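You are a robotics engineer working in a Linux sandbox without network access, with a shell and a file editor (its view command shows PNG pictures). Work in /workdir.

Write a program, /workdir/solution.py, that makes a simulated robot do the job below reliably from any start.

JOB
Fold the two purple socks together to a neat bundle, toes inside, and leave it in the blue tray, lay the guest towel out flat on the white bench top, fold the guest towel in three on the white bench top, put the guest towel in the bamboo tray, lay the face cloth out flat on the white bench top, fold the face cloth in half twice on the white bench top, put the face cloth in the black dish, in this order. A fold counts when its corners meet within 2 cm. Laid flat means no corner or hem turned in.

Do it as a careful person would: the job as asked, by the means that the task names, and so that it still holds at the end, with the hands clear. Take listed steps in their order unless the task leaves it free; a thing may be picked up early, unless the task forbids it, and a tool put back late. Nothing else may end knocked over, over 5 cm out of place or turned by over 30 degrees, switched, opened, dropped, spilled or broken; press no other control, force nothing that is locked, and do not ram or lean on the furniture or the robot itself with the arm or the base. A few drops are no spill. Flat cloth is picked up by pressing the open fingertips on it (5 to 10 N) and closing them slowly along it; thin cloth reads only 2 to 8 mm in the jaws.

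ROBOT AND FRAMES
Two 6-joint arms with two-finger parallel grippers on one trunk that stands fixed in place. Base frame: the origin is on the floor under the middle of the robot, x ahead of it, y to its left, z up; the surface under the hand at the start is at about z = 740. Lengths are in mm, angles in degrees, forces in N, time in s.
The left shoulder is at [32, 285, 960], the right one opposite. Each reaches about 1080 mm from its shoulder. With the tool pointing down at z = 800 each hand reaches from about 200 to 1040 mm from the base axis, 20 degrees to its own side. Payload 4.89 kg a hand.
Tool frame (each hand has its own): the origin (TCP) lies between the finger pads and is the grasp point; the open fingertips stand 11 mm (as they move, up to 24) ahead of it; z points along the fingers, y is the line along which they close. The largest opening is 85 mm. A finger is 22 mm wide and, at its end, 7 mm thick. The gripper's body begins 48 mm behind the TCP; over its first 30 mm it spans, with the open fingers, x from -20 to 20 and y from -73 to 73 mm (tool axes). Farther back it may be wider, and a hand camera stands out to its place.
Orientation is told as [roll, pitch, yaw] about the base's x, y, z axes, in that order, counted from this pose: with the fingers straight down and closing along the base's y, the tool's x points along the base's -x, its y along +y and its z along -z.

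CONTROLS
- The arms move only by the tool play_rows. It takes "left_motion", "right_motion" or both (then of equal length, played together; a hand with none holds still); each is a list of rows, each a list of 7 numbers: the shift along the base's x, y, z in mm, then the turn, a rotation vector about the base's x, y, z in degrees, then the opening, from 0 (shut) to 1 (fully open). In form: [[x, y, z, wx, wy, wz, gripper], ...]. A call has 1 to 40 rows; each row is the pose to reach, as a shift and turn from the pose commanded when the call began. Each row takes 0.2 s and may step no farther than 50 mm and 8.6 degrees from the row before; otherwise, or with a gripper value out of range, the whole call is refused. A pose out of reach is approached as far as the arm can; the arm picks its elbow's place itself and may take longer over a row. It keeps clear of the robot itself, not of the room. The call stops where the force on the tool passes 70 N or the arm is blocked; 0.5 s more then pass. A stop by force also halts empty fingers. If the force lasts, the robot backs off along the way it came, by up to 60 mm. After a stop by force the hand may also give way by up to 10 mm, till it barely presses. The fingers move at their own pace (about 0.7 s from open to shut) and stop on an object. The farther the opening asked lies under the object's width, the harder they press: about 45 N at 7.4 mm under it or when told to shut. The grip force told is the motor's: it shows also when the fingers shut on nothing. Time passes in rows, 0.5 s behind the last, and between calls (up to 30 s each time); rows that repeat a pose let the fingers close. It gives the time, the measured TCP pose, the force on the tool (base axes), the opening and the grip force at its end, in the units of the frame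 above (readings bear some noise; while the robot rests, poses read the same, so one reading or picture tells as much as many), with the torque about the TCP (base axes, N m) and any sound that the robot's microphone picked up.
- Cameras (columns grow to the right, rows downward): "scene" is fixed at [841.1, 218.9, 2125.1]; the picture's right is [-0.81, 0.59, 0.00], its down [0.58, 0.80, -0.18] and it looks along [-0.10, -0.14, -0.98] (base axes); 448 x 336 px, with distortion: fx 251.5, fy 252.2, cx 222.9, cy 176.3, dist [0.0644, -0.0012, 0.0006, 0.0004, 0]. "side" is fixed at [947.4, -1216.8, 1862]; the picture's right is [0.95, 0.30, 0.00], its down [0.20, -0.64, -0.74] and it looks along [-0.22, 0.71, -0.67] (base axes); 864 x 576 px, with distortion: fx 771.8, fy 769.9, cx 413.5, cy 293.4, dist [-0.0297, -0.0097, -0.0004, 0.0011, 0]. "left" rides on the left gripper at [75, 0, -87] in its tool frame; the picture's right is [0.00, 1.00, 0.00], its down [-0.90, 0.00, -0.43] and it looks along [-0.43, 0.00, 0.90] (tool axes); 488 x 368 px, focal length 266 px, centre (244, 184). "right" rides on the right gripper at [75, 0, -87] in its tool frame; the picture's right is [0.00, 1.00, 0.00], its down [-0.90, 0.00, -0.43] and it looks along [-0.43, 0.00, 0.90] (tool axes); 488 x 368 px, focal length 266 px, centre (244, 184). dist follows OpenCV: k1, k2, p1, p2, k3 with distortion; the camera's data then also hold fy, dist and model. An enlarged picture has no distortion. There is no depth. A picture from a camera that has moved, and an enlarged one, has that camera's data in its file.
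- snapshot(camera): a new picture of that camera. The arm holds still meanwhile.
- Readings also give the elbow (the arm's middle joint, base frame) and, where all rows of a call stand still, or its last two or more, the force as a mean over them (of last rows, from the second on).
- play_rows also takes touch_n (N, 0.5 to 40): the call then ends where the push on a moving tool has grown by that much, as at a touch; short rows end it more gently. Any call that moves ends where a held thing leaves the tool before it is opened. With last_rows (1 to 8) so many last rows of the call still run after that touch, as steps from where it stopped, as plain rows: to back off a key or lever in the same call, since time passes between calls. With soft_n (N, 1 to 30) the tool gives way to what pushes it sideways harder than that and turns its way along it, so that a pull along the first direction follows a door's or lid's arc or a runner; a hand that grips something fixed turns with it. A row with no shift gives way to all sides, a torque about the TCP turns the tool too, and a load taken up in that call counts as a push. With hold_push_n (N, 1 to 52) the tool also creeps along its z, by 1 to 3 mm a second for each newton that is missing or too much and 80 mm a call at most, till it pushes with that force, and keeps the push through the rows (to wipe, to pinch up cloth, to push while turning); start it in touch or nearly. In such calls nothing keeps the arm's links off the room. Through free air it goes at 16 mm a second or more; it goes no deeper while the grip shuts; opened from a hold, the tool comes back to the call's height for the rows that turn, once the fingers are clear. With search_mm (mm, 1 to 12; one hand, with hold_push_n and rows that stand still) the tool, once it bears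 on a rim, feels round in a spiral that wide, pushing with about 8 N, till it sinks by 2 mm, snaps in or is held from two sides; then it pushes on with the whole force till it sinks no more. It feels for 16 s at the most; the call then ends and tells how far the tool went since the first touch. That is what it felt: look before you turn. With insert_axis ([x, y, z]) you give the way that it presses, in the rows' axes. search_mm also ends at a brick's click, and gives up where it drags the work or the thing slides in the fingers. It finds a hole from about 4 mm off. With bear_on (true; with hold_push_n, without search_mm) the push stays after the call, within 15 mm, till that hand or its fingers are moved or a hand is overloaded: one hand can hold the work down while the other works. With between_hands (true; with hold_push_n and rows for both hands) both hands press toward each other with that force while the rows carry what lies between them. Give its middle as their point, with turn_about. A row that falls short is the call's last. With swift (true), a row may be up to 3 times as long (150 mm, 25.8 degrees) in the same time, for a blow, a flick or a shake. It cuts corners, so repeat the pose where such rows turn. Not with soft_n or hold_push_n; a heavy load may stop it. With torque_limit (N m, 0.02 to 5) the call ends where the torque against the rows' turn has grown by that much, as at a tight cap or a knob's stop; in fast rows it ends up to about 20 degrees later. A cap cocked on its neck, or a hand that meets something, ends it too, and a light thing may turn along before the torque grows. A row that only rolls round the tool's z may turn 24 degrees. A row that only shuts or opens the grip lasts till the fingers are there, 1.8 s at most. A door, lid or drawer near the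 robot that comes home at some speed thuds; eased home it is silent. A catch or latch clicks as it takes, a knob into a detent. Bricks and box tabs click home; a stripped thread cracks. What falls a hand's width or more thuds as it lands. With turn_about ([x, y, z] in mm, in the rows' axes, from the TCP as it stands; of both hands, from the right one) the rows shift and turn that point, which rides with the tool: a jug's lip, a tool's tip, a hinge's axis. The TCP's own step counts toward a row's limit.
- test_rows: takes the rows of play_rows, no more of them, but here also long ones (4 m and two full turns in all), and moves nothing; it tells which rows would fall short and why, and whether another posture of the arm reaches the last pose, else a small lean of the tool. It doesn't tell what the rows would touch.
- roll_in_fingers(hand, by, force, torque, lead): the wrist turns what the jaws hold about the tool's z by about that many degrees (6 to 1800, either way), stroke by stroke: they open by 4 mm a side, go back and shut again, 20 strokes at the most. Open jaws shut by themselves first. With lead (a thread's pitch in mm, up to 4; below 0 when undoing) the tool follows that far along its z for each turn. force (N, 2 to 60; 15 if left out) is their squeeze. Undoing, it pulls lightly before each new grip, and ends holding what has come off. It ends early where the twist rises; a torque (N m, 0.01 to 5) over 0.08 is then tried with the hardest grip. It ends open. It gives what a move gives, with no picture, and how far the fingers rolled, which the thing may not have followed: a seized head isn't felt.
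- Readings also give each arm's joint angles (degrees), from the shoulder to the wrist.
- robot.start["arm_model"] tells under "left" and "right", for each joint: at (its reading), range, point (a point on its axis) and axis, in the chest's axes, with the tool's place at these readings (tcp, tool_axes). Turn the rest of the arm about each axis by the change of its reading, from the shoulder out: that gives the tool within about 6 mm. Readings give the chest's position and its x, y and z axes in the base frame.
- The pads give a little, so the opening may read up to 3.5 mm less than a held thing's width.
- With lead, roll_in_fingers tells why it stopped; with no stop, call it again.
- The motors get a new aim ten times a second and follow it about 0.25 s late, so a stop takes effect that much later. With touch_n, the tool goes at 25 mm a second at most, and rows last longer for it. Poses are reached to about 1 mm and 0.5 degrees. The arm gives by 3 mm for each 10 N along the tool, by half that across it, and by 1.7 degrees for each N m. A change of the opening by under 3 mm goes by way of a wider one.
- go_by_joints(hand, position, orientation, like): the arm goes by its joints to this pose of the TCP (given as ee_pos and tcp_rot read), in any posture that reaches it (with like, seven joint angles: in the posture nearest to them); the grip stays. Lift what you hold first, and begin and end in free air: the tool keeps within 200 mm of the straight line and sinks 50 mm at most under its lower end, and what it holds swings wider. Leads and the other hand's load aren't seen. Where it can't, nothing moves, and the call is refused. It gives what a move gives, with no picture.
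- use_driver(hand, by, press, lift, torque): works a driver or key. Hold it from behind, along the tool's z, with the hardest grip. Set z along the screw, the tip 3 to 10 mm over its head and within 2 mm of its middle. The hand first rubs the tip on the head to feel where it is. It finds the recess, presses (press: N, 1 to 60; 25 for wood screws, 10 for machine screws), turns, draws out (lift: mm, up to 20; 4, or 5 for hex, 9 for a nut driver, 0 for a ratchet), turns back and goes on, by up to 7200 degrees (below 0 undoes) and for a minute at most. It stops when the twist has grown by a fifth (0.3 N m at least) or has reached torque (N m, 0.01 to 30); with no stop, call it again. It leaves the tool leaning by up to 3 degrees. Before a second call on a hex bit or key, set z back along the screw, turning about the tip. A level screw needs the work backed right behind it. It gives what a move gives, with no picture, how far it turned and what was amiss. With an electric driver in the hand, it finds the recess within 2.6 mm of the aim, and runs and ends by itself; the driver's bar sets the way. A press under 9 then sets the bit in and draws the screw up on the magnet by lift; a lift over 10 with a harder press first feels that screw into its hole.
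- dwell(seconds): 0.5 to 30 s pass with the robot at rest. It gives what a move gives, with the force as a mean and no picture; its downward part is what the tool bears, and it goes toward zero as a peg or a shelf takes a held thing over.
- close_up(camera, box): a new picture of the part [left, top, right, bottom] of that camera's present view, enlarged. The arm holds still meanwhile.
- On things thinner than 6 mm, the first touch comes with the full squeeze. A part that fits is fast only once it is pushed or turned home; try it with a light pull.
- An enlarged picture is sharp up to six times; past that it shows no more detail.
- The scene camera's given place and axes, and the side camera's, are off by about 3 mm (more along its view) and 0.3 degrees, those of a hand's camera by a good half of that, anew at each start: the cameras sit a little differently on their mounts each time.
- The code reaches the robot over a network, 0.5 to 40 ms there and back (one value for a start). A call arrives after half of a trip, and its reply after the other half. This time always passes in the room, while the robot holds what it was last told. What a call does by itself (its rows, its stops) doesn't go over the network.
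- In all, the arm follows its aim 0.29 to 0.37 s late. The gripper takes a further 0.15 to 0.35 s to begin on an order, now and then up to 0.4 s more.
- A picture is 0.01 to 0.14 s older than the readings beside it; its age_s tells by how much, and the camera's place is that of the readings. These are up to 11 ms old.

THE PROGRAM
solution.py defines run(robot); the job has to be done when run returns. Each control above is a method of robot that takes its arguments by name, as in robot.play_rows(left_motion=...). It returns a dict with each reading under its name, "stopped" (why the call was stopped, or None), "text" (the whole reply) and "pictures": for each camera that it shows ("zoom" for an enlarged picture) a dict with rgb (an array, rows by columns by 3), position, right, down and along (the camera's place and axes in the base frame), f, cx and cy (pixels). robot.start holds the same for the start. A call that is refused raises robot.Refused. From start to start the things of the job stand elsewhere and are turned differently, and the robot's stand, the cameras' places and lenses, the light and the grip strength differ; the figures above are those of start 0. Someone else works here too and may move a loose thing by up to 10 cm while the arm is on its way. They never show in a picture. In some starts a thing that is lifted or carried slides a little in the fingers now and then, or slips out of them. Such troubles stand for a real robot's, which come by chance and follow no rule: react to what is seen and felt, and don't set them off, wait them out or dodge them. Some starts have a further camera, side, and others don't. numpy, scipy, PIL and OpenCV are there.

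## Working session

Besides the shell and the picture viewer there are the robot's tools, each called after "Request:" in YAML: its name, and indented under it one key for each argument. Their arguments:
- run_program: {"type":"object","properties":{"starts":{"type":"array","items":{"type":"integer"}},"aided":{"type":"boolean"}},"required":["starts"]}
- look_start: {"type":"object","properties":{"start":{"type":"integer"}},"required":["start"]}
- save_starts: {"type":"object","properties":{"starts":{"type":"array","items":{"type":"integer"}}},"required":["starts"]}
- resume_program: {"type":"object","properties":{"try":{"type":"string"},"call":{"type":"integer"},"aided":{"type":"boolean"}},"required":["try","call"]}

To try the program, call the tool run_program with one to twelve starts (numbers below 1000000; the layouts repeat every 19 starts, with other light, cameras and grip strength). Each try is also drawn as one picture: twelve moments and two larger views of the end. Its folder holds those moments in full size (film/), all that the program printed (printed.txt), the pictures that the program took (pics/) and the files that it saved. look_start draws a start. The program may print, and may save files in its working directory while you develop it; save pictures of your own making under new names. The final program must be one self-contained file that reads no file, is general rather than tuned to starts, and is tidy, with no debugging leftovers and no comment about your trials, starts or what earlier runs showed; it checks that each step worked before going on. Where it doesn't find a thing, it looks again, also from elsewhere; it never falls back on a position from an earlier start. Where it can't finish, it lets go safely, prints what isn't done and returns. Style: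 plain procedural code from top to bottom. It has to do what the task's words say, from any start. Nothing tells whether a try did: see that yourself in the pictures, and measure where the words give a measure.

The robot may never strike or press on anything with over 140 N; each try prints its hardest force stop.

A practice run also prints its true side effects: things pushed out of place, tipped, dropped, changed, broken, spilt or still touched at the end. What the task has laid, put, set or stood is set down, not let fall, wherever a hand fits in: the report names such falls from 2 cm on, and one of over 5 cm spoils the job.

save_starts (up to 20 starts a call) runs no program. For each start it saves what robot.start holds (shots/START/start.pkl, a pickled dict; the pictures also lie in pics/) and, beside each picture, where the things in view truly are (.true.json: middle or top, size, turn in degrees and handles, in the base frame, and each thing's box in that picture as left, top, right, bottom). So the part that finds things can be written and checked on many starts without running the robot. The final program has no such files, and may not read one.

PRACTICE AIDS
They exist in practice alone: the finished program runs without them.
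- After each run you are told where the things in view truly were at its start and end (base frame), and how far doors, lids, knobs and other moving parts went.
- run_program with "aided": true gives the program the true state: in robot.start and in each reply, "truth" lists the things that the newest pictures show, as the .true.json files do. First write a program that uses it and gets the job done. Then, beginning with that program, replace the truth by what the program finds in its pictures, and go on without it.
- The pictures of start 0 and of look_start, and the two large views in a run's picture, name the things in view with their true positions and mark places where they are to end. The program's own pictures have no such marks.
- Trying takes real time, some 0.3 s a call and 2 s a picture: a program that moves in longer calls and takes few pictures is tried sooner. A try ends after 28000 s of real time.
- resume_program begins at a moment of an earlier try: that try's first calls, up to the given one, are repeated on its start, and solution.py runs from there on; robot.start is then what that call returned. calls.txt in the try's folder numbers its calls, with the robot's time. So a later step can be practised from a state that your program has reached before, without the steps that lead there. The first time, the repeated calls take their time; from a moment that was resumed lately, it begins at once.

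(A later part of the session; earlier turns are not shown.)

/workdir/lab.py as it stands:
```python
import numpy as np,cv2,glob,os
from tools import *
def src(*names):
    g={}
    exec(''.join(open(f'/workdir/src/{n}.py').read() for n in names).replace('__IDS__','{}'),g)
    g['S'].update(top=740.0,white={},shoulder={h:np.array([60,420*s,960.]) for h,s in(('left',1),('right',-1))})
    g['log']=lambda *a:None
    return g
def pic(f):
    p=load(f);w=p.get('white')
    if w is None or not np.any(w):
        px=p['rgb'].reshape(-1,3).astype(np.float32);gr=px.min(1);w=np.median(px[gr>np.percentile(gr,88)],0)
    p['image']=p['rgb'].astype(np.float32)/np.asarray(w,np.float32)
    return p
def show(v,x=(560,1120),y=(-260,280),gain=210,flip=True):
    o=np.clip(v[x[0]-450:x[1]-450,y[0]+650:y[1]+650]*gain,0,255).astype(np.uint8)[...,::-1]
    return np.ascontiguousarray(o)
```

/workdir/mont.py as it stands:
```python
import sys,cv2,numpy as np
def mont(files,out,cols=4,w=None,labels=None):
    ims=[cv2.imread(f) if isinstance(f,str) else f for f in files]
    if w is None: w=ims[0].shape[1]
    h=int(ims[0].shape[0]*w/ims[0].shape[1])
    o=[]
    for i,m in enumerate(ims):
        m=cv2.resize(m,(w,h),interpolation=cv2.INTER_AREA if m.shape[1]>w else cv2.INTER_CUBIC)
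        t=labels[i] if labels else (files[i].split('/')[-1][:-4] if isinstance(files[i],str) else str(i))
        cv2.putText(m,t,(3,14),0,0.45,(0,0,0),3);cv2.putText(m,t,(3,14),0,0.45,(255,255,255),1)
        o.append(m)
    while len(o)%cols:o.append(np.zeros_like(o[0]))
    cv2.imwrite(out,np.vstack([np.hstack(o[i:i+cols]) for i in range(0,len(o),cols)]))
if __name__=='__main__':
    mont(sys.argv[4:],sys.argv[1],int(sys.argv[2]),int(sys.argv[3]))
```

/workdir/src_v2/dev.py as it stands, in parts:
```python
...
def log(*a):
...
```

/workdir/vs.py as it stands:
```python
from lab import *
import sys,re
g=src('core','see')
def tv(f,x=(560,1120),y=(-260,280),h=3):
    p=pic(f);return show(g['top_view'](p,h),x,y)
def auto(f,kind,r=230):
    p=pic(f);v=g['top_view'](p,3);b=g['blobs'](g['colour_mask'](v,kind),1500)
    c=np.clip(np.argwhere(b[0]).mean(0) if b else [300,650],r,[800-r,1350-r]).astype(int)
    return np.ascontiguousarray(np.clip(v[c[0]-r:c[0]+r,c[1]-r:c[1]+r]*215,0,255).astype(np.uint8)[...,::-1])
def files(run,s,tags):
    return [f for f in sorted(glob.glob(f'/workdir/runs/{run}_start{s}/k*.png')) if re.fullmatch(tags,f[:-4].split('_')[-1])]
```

```bash
cd /workdir; python - <<'E'
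from vs import *
from mont import mont
ims=[];lab=[]
for s in (0,2,4,6,8,10):
    fs=files('007',s,'look')
    for f in fs[:3]:
        ims.append(tv(f,(540,1140),(-300,300)));lab.append(f'{s} '+f[-13:-4])
for s in (1,3,5,7,9,12):
    fs=files('007',s,'look')
    for f in fs[:2]:
        ims.append(tv(f,(540,1140),(-300,300)));lab.append(f'{s} '+f[-13:-4])
mont(ims,'v/a.png',7,230,lab)
fs=[f for s in (2,6) for f in files('007',s,'fold1|fold2|carry|tray')]
mont(fs,'v/b.png',4,400)
E
```

```text
(no output)
```

View /workdir/v/a.png

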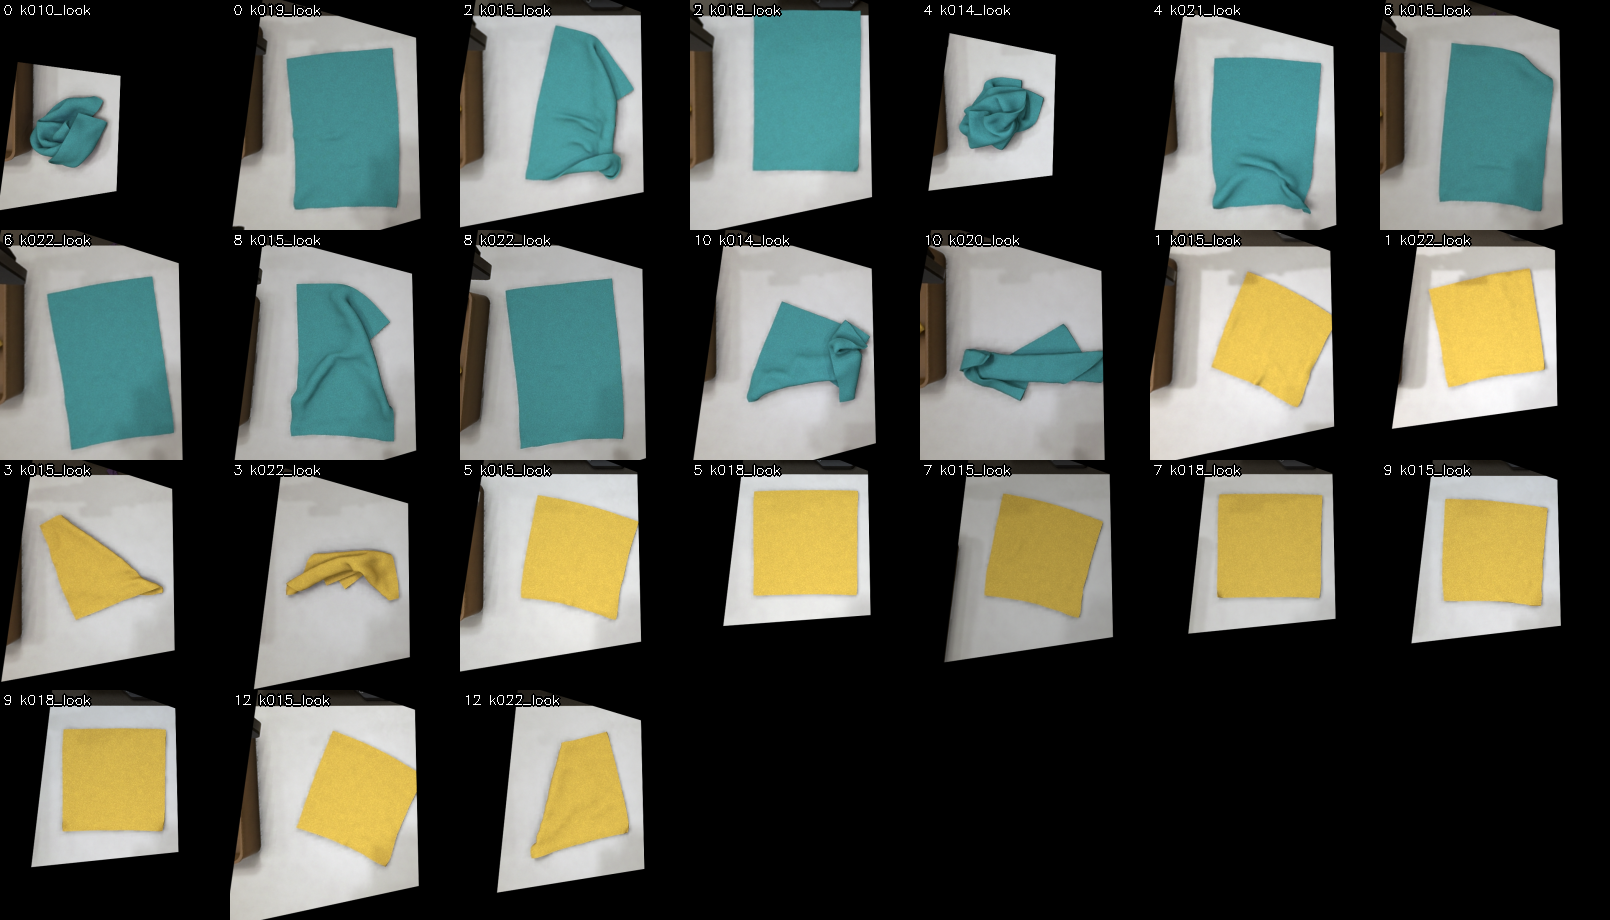

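View /workdir/v/b.png

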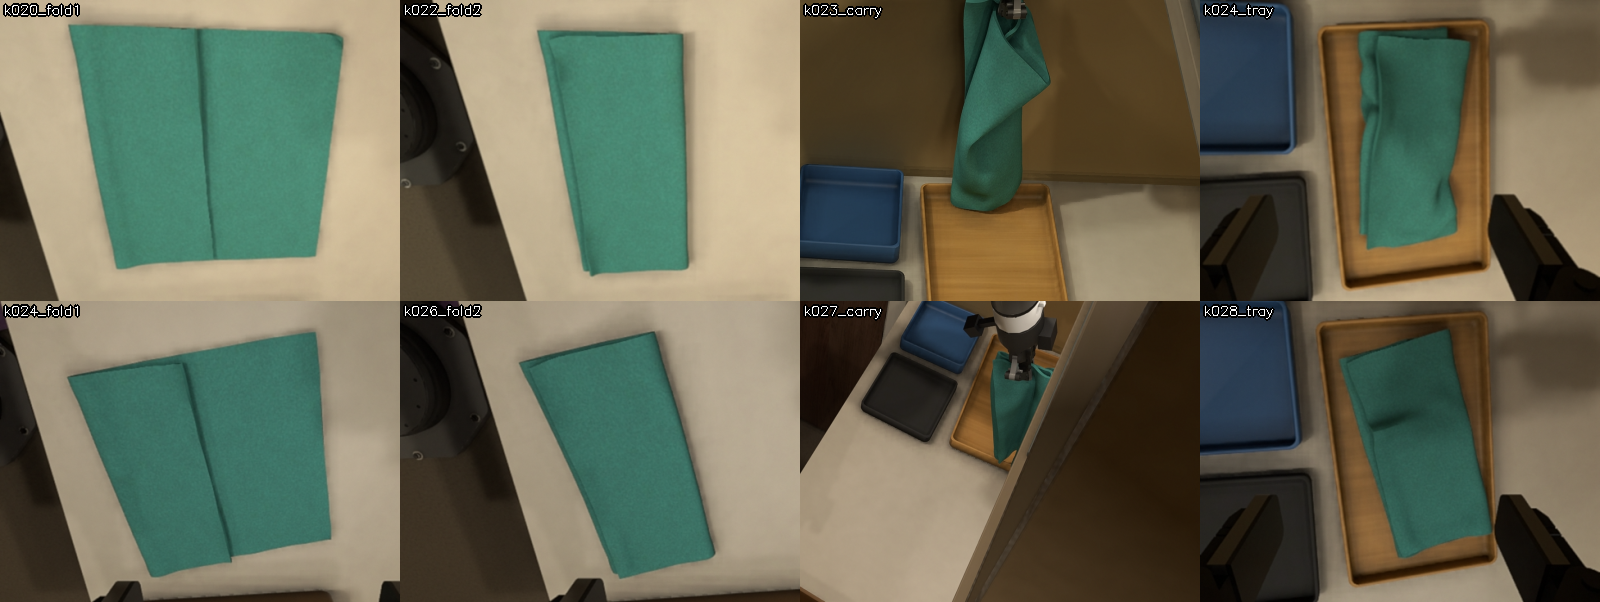

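```bash
cd /workdir; python - <<'E'
from vs import *
from mont import mont
ims=[];lab=[]
for s,k,kind in ((2,18,'towel'),(7,18,'cloth'),(9,18,'cloth'),(5,18,'cloth'),(6,22,'towel'),(1,22,'cloth'),(8,22,'towel'),(0,19,'towel')):
    p=pic(f'runs/007_start{s}/k{k:03d}_look.png');v=g['top_view'](p,2)
    m=g['blobs'](g['colour_mask'](v,kind),1500)[0]
    cs=sorted(g['corners_of'](m),key=lambda c:c['flaw'])[:4]
    cs=sorted(cs,key=lambda c:-c['at'][0])
    for c in cs[:2]:
        uv=g['project'](p,[[*c['at'],742]])[0].astype(int)
        im=np.pad(p['rgb'][...,::-1],((40,40),(40,40),(0,0)))[uv[1]+10:uv[1]+70,uv[0]+10:uv[0]+70]
        ims.append(cv2.resize(im,(200,200),interpolation=cv2.INTER_CUBIC));lab.append(f"{s} {c['flaw']:.1f} {c['at'].round()}")
mont(ims,'v/a.png',8,200,lab)
E
```

```text
(no output)
```

View /workdir/v/a.png

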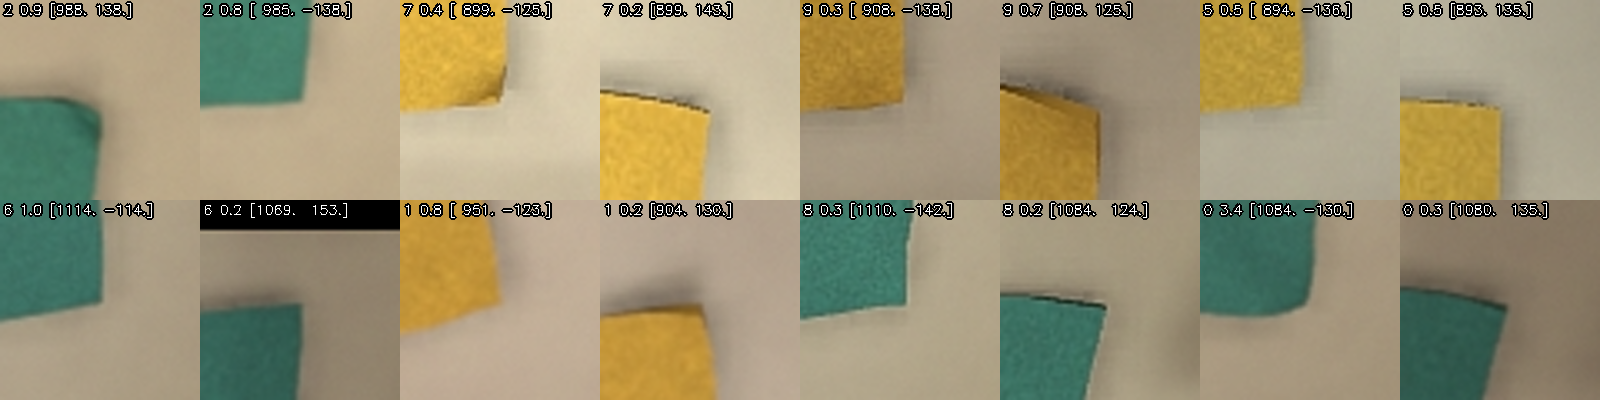

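```bash
cd /workdir; python - <<'E'
from vs import *
from mont import mont
ims=[];lab=[]
for s in (0,2,4,6,8,10,1,3,5,7,9,12):
    for f in files('007',s,'apex'):
        ims.append(tv(f,(560,1060),(-270,270)));lab.append(f'{s} '+f[-13:-4])
mont(ims,'v/a.png',7,230,lab)
E
for s in 3 12 10 2 8; do grep -E "apex|stretch" runs/007_start$s/log.txt | sed -E 's/inward: \[[^]]*\], //g; s/, index: [0-9]+//g' | cut -c1-200; echo; done
```

```text
96s/810: stretch True 273.5 [0.1, -3.1, 0.5] [-0.1, 1.9, -0.3] 2.5 4.3
108s/877: apex [881.7, 125.0, 791.8] [{at: [787.9, -68.4], flaw: 2.4}]
119s/935: stretch True 202.6 [0.7, -0.7, -0.4] [-0.1, 1.7, -0.3] 2.5 6.7
161s/1234: stretch True 244.5 [-1.2, -3.2, 0.2] [1.0, 2.0, 0.0] 7.4 2.5
170s/1311: apex [884.7, -121.1, 790.7] [{at: [781.3, 68.2], flaw: 2.5}, {at: [815.4, 143.6], flaw: 3.9}, {at: [774.4, 109.2], flaw: 3.9}]
182s/1410: stretch False 269.5 [-0.3, 0.1, -0.4] [-0.8, 1.0, 0.0] 2.5 2.2

97s/772: stretch True 312.3 [0.2, -1.3, -0.9] [-0.1, 1.6, -0.1] 3.7 4.6
107s/821: apex [890.7, 152.6, 789.1] [{at: [733.3, 45.2], flaw: 0.2}]
119s/879: stretch True 249.9 [0.2, 0.2, -0.8] [0.5, 0.9, 1.1] 3.7 2.9
160s/1056: stretch True 314.5 [0.4, -1.4, 0.0] [-1.0, 1.9, -0.7] 3.4 2.7
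170s/1105: apex [888.0, -147.9, 791.8] [{at: [733.0, -27.3], flaw: 5.3}, {at: [724.5, -8.5], flaw: 5.1}]
180s/1165: stretch True 228.0 [-0.1, -1.3, -0.7] [0.8, 2.2, 0.0] 4.0 2.7

99s/844: stretch True 455.5 [-0.4, -2.1, -1.2] [-0.2, 1.6, -1.1] 4.8 2.2
109s/910: apex [889.5, 219.9, 835.3] []
164s/1148: stretch True 528.1 [0.2, -2.4, 0.2] [0.3, 2.0, -0.7] 3.2 3.5
175s/1212: apex [888.0, -257.6, 835.0] []

98s/884: stretch True 416.2 [1.2, -3.2, 0.2] [0.5, 3.6, -1.2] 5.1 4.6
107s/944: apex [884.9, 195.6, 835.9] [{at: [818.7, -84.2], flaw: 3.6}, {at: [711.2, 136.7], flaw: 0.5}]
124s/1043: stretch True 222.1 [-0.6, -1.0, -0.3] [-0.1, 0.5, -0.9] 4.6 4.8
156s/1195: stretch True 248.8 [0.6, -2.2, -0.6] [-0.4, 1.5, -0.2] 4.1 2.0

100s/828: stretch True 517.7 [0.4, -1.7, -0.6] [-0.7, 2.2, -0.2] 3.7 5.2
111s/886: apex [886.5, 250.7, 835.0] [{at: [762.7, 103.3], flaw: 0.2}]
128s/980: stretch True 205.5 [-0.5, -2.5, -1.0] [-0.5, 0.3, -0.5] 3.4 5.0
174s/1191: stretch True 424.6 [-0.6, -3.7, -0.6] [1.1, 3.9, -0.5] 2.5 6.4
183s/1250: apex [888.0, 204.4, 836.2] [{at: [803.4, 37.5], flaw: 8.5}]
200s/1353: stretch True 222.4 [0.0, -1.2, -1.5] [0.6, 1.1, -0.7] 2.5 3.8
```

View /workdir/v/a.png

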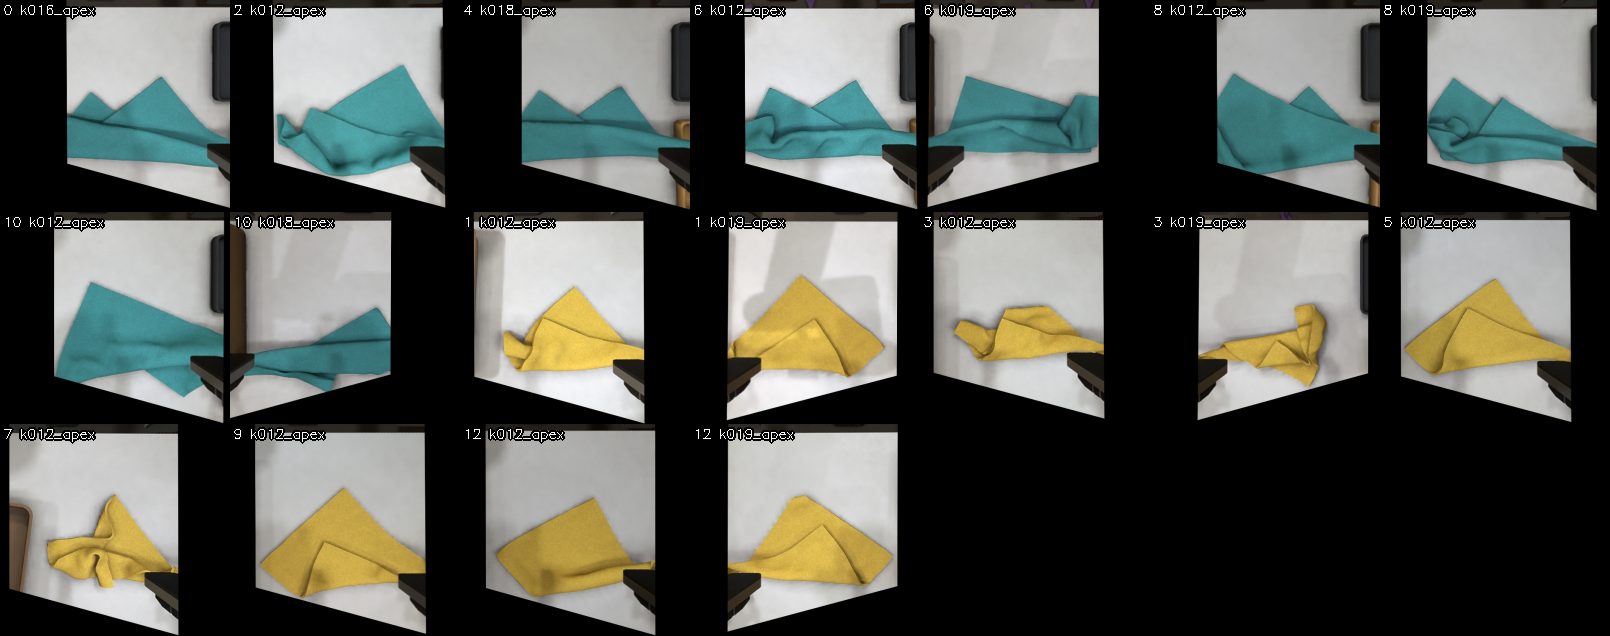

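```bash
cd /workdir; python - <<'E'
from vs import *
from mont import mont
ims=[];lab=[]
for s in (0,1,2,4,5,8,11,13,16):
    l=open(f'runs/006_start{s}/log.txt').readline()
    print(s,l[7:].strip())
    if 'parts: 3' not in l: continue
    fs=files('006',s,'fold|bundle|tray')
    for f in fs[-4:]:
        ims.append(f);lab.append(f'{s} '+f[-13:-4])
mont(ims,'v/a.png',4,330,lab)
E
grep -hE "fold |in tray|stacked" runs/006_start{0,1,4,5,13}/log.txt | cut -c1-150; sed -n '/^def let_go/,/^def put_down/p;/^def fold(/,$p' src_v2/grip.py
```

```text
0 pinch: [36, -2, 0, 0], wipe: 45, back: 0, parts: 3, across: 1, wide: 85} towel
1 pinch: [32, 9, 1, 0], wipe: 0, back: 25, parts: 3, across: 1, wide: 85} cloth
2 pinch: [26, 8, 1, 0], wipe: 0, back: 0, parts: 4, across: 1, wide: 85} towel
4 pinch: [36, -2, 0, 0], wipe: 0, back: 25, parts: 3, across: 0, wide: 85} cloth
5 pinch: [32, 9, 1, 0], wipe: 0, back: 0, parts: 3, across: 0, wide: 85} towel
8 pinch: [36, -2, 0, 0], wipe: 0, back: 0, parts: 4, across: 1, wide: 60} towel
11 pinch: [32, 9, 1, 0], wipe: 45, back: 0, parts: 4, across: 1, wide: 60} cloth
13 pinch: [26, 8, 1, 0], wipe: 0, back: 25, parts: 3, across: 1, wide: 60} towel
16 pinch: [36, -2, 1, 5], wipe: 0, back: 0, parts: 3, across: 1, wide: 60} cloth
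37s/263: stacked {middle: [660.0, -4.0], turn: 107.2, mirror: 1, share: 1.0} 23.0 39291
37s/263: fold right [777.6, -165.5] 138.2
56s/423: fold right [775.8, -163.8] 135.7
73s/606: fold left [651.2, 186.9] 141.8
108s/1203: in tray [715.8, 521.2, 760.0]
29s/220: stacked {middle: [660.0, -34.0], turn: 97.5, mirror: 1, share: 1.0} 32.0 38342
29s/220: fold right [746.3, -210.1] 134.5
46s/374: fold right [744.2, -207.4] 131.0
61s/533: fold left [685.5, 161.4] 147.9
78s/699: fold left [679.1, 141.2] 126.7
110s/1248: in tray [705.5, 522.8, 750.9]
32s/313: stacked {middle: [657.0, 5.0], turn: 253.5, mirror: -1, share: 1.0} 20.4 38486
32s/313: fold left [773.5, 169.0] 139.6
54s/601: fold right [648.6, -172.3] 128.0
90s/1162: in tray [699.1, 512.8, 763.2]
27s/173: stacked {middle: [727.0, -7.0], turn: 286.5, mirror: 1, share: 1.0} 11.0 36812
27s/173: fold left [611.9, 155.7] 137.7
46s/403: fold left [618.5, 149.3] 128.5
64s/574: fold right [734.7, -189.1] 132.8
100s/1237: in tray [715.9, 525.6, 763.6]
28s/221: stacked {middle: [720.0, 4.0], turn: 72.8, mirror: -1, share: 1.0} 9.6 36299
28s/221: fold right [602.3, -157.5] 138.2
46s/381: fold right [614.7, -146.1] 121.4
64s/579: fold left [726.8, 209.2] 156.3
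81s/749: fold left [729.7, 188.3] 135.1
113s/1420: in tray [687.5, 517.6, 764.2]
def let_go(outward, opening=28, wipe=None):
    """Open the hands and draw them off over the ends that they held, which smooths those out."""
    wipe = S['wipe'] if wipe is None else wipe
    ways = {}
    for hand, way in outward.items():
        now, tip = here(hand), tip_of(hand)
        lift = max(0, 0.3 * force(hand)[2]) + 1.5
        opened = tip_pose(tip[:2], tip[2] + lift, now[3], now[4:6], opening)
        away = in_reach(hand, opened + vec(way * wipe, 1, 0, 0, 0, 0), 808)
        ways[hand] = [opened, raised(opened, 0.1), raised(opened, 0.2), away, in_reach(hand, raised(away, 70), 803)]
    play(ways, step=[48, 48, 48, 16, 40])


def put_down():
def fold(grips, targets, under):
    """Pinch edges and lay them over; targets maps each hand to where its edge ends and the way it then points."""
    pinch(grips)
    ways = {}
    for hand, grip in grips.items():
        edge, outward = targets[hand]
        start, end = tip_of(hand)[:2], edge - outward * (grip['bite'] - 2)
        yaw = grip['yaw'] + wrap(heading(outward) - heading(grip['inward']))
        rise = 0.4 * norm(end - start) + under
        ways[hand] = [tip_at(hand, start + (end - start) * part, max(rise * high, grip['felt']) + low, grip['yaw'] + (yaw - grip['yaw']) * part,
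                             -outward * S['back'] * part)
                      for part, high, low in ((0.08, 0.35, 8), (0.3, 0.85, 8), (0.5, 1, 8), (0.75, 0.8, 10), (0.93, 0.35, under + 10),
                                              (1, 0, under + 14))]
    carry(ways, 26)
    for hand in grips:
        touch(hand, under + 20, 2)
    log('laid', [tip_of(h) for h in grips])  #D
    let_go({hand: targets[hand][1] for hand in grips})
```

View /workdir/v/a.png

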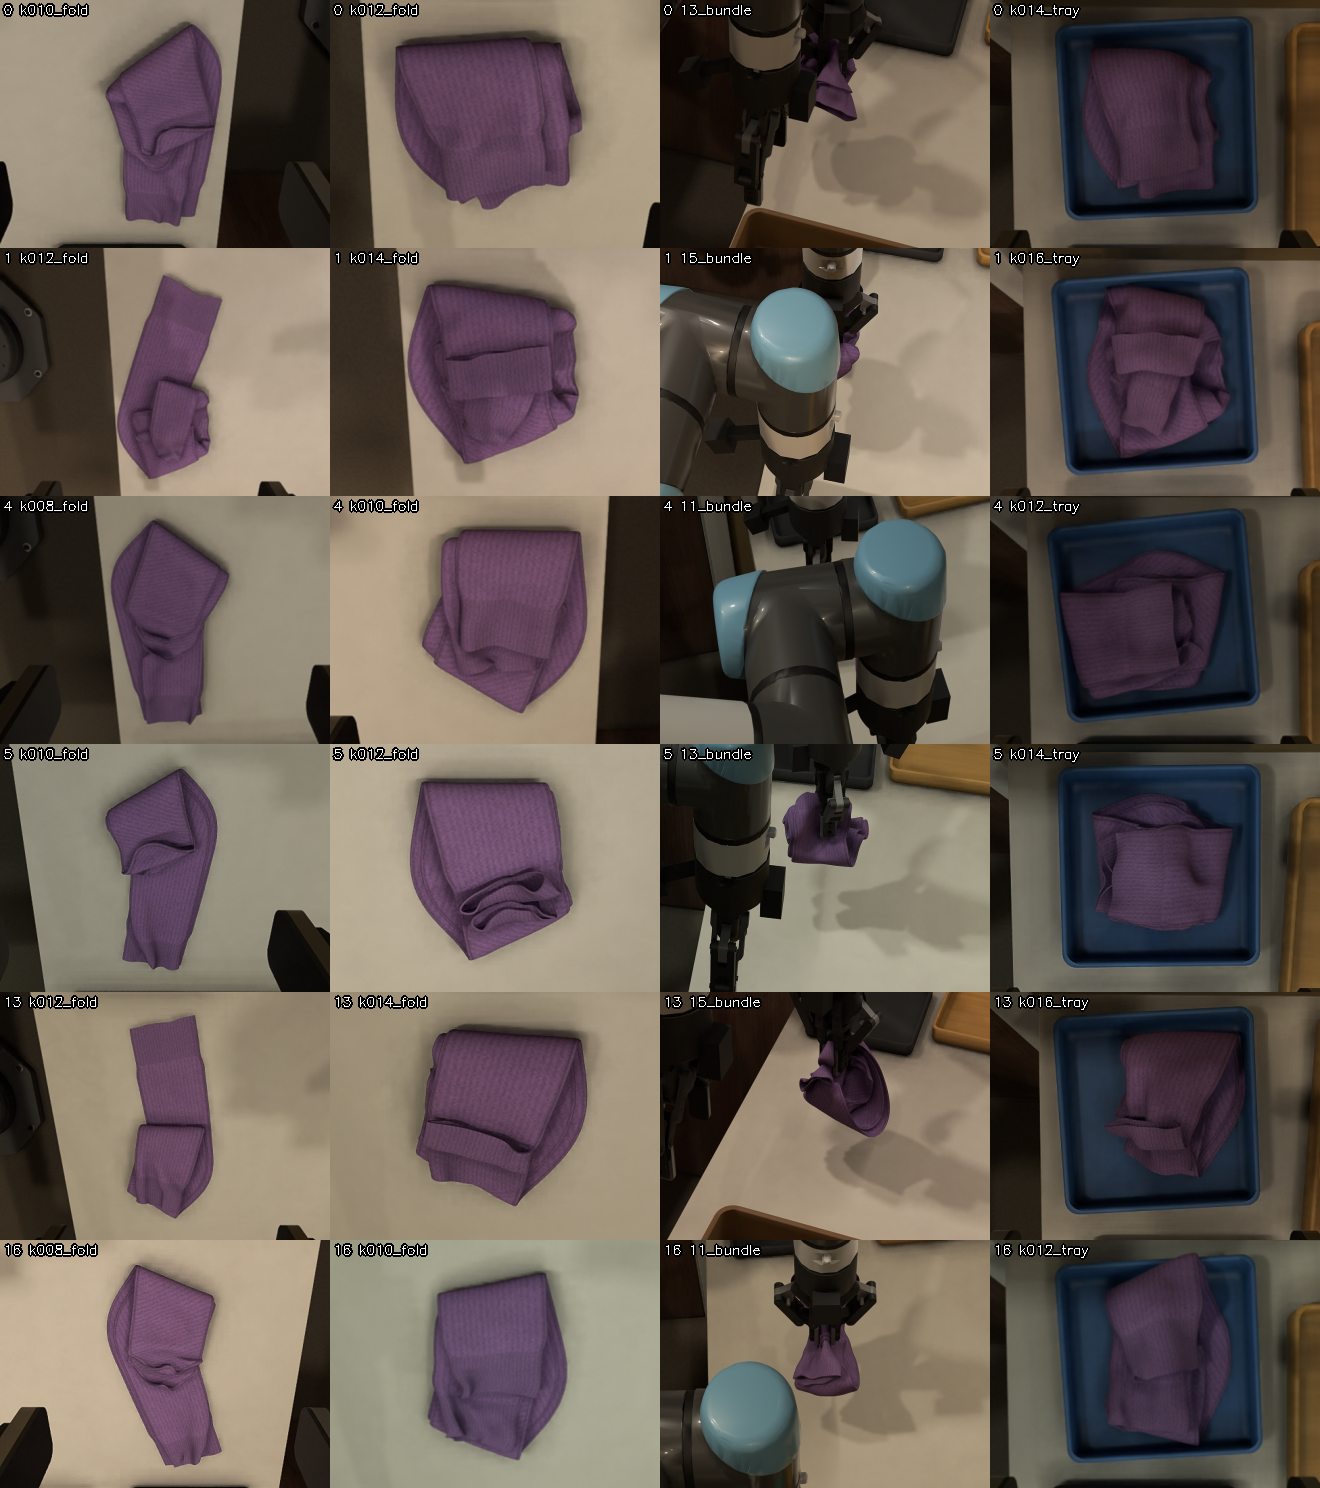

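```bash
cd /workdir; python - <<'E'
from vs import *
from mont import mont
ims=[]
for s in (2,6):
    for f in files('007',s,'fold1|fold2'):
        im=tv(f,(600,980),(-220,180),6);im=cv2.resize(im,None,fx=2,fy=2,interpolation=cv2.INTER_CUBIC)
        for x in range(600,980,20):
            cv2.line(im,(0,2*(x-600)),(12,2*(x-600)),(0,0,255));cv2.putText(im,str(x),(14,2*(x-600)+4),0,.35,(0,0,255))
        ims.append(im)
    print(open(f'runs/007_start{s}/log.txt').read().split('FLAT')[1][:1500])
cv2.imwrite('v/a.png',np.vstack([np.hstack(ims[:2]),np.hstack(ims[2:])]))
E
```

```text
 1
178s/1267: touch left [584.6, 125.2, 739.5] 2.2 felt 0.1 lean [5.5, 0.3]
179s/1273: touch right [589.6, -115.4, 739.6] 3.8 felt 0.8 lean [5.2, 0.1]
183s/1298: PINCH left f 9.4 w 6.3 8.6
183s/1298: PINCH right f 7.8 w 6.2 9.0
188s/1337: laid [[766.9, 120.5, 744.7], [765.7, -118.1, 745.3]] [[-0.8, 0.0, 1.5], [-0.9, 0.5, 6.1]]
193s/1355: BOX fold1 [[[668.0, 143.0], [668.0, -144.0]], [[955.0, 143.0], [955.0, -144.0]]] [287.0, 287.0] 1.0
198s/1368: touch left [938.8, 122.4, 743.8] 2.5 felt 4.5 lean [2.5, -2.4]
200s/1374: touch right [940.0, -124.0, 743.5] 2.0 felt 4.1 lean [2.9, 2.4]
203s/1394: PINCH left f 4.7 w 2.9 23.2
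203s/1394: PINCH right f 3.8 w 4.4 14.8
207s/1421: laid [[702.8, 122.5, 751.5], [703.0, -123.1, 752.3]] [[1.1, -0.6, 1.1], [0.9, 0.3, 0.7]]
212s/1438: BOX fold2 [[[670.1, 142.7], [665.5, -148.6]], [[815.6, 140.4], [811.0, -150.9]]] [145.5, 291.3] 1.0
217s/1449: touch left [739.4, -129.3, 743.8] 2.4 felt 4.6 lean [0.2, 6.8]
220s/1466: PINCH left f 7.0 w 11.6 23.1
231s/1530: in tray [932.5, 318.5, 752.5] [0.1, 0.7, 2.7]
236s/1545: BOX tray [[[871.4, 588.1], [865.4, 297.9]], [[1013.5, 585.2], [1007.5, 295.0]]] [142.1, 290.3] 0.9 [{name: guest towel, centre: [934.0, 444.0, 758.0], corners: [[873.0, 301.0, 762.0], [1000.0, 314.0, 753.0], [1007.0, 565.0, 762.0], [876.0, 577.0, 759.0]], top_z: 782.0}]

 1
221s/1470: touch left [679.4, 79.6, 740.4] 0.3 felt 0.5 lean [5.0, 1.1]
222s/1474: touch right [719.8, -156.0, 740.9] 0.0 felt 0.9 lean [5.1, 0.7]
226s/1492: PINCH left f 6.2 w 4.5 39.0
226s/1492: PINCH right f 6.7 w 6.2 13.9
231s/1515: laid [[732.5, 82.3, 745.0], [771.0, -152.0, 745.8]] [[0.3, 0.8, 2.2], [-0.1, 0.2, 2.4]]
237s/1528: BOX fold1 [[[626.7, 89.1], [678.5, -194.5]], [[908.7, 140.6], [960.5, -143.0]]] [286.6, 288.3] 1.0
243s/1537: touch left [897.1, 117.2, 740.7] 1.2 felt 1.0 lean [-4.9, -0.8]
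245s/1541: touch right [940.6, -125.1, 744.1] 1.9 felt 4.7 lean [2.8, 1.4]
248s/1556: PINCH left f 5.5 w 3.8 38.6
248s/1556: PINCH right f 4.0 w 3.5 10.8
252s/1574: laid [[665.3, 76.4, 750.0], [709.1, -167.8, 752.2]] [[1.0, -1.7, 1.7], [0.1, 2.4, 2.8]]
258s/1590: BOX fold2 [[[621.3, 86.4], [678.0, -198.1]], [[764.5, 114.9], [821.2, -169.6]]] [146.1, 290.1] 1.0
264s/1600: touch left [697.8, 79.0, 743.5] 3.4 felt 4.5 lean [1.3, -6.7]
266s/1611: PINCH left f 8.6 w 9.1 38.8
276s/1654: in tray [919.2, 517.9, 756.5] [-0.3, -5.2, 12.9]
281s/1667: BOX tray [[[840.8, 544.8], [908.9, 266.2]], [[980.2, 578.8], [1048.2, 300.3]]] [143.5, 286.8] 1.0 [{name: guest towel, centre: [942.0, 426.0, 754.0], corners: [[909.0, 276.0, 750.0], [1037.0, 307.0, 760.0], [977.0, 575.0, 752.0], [843.0, 542.0, 754.0]], top_z: 777.0}]
```

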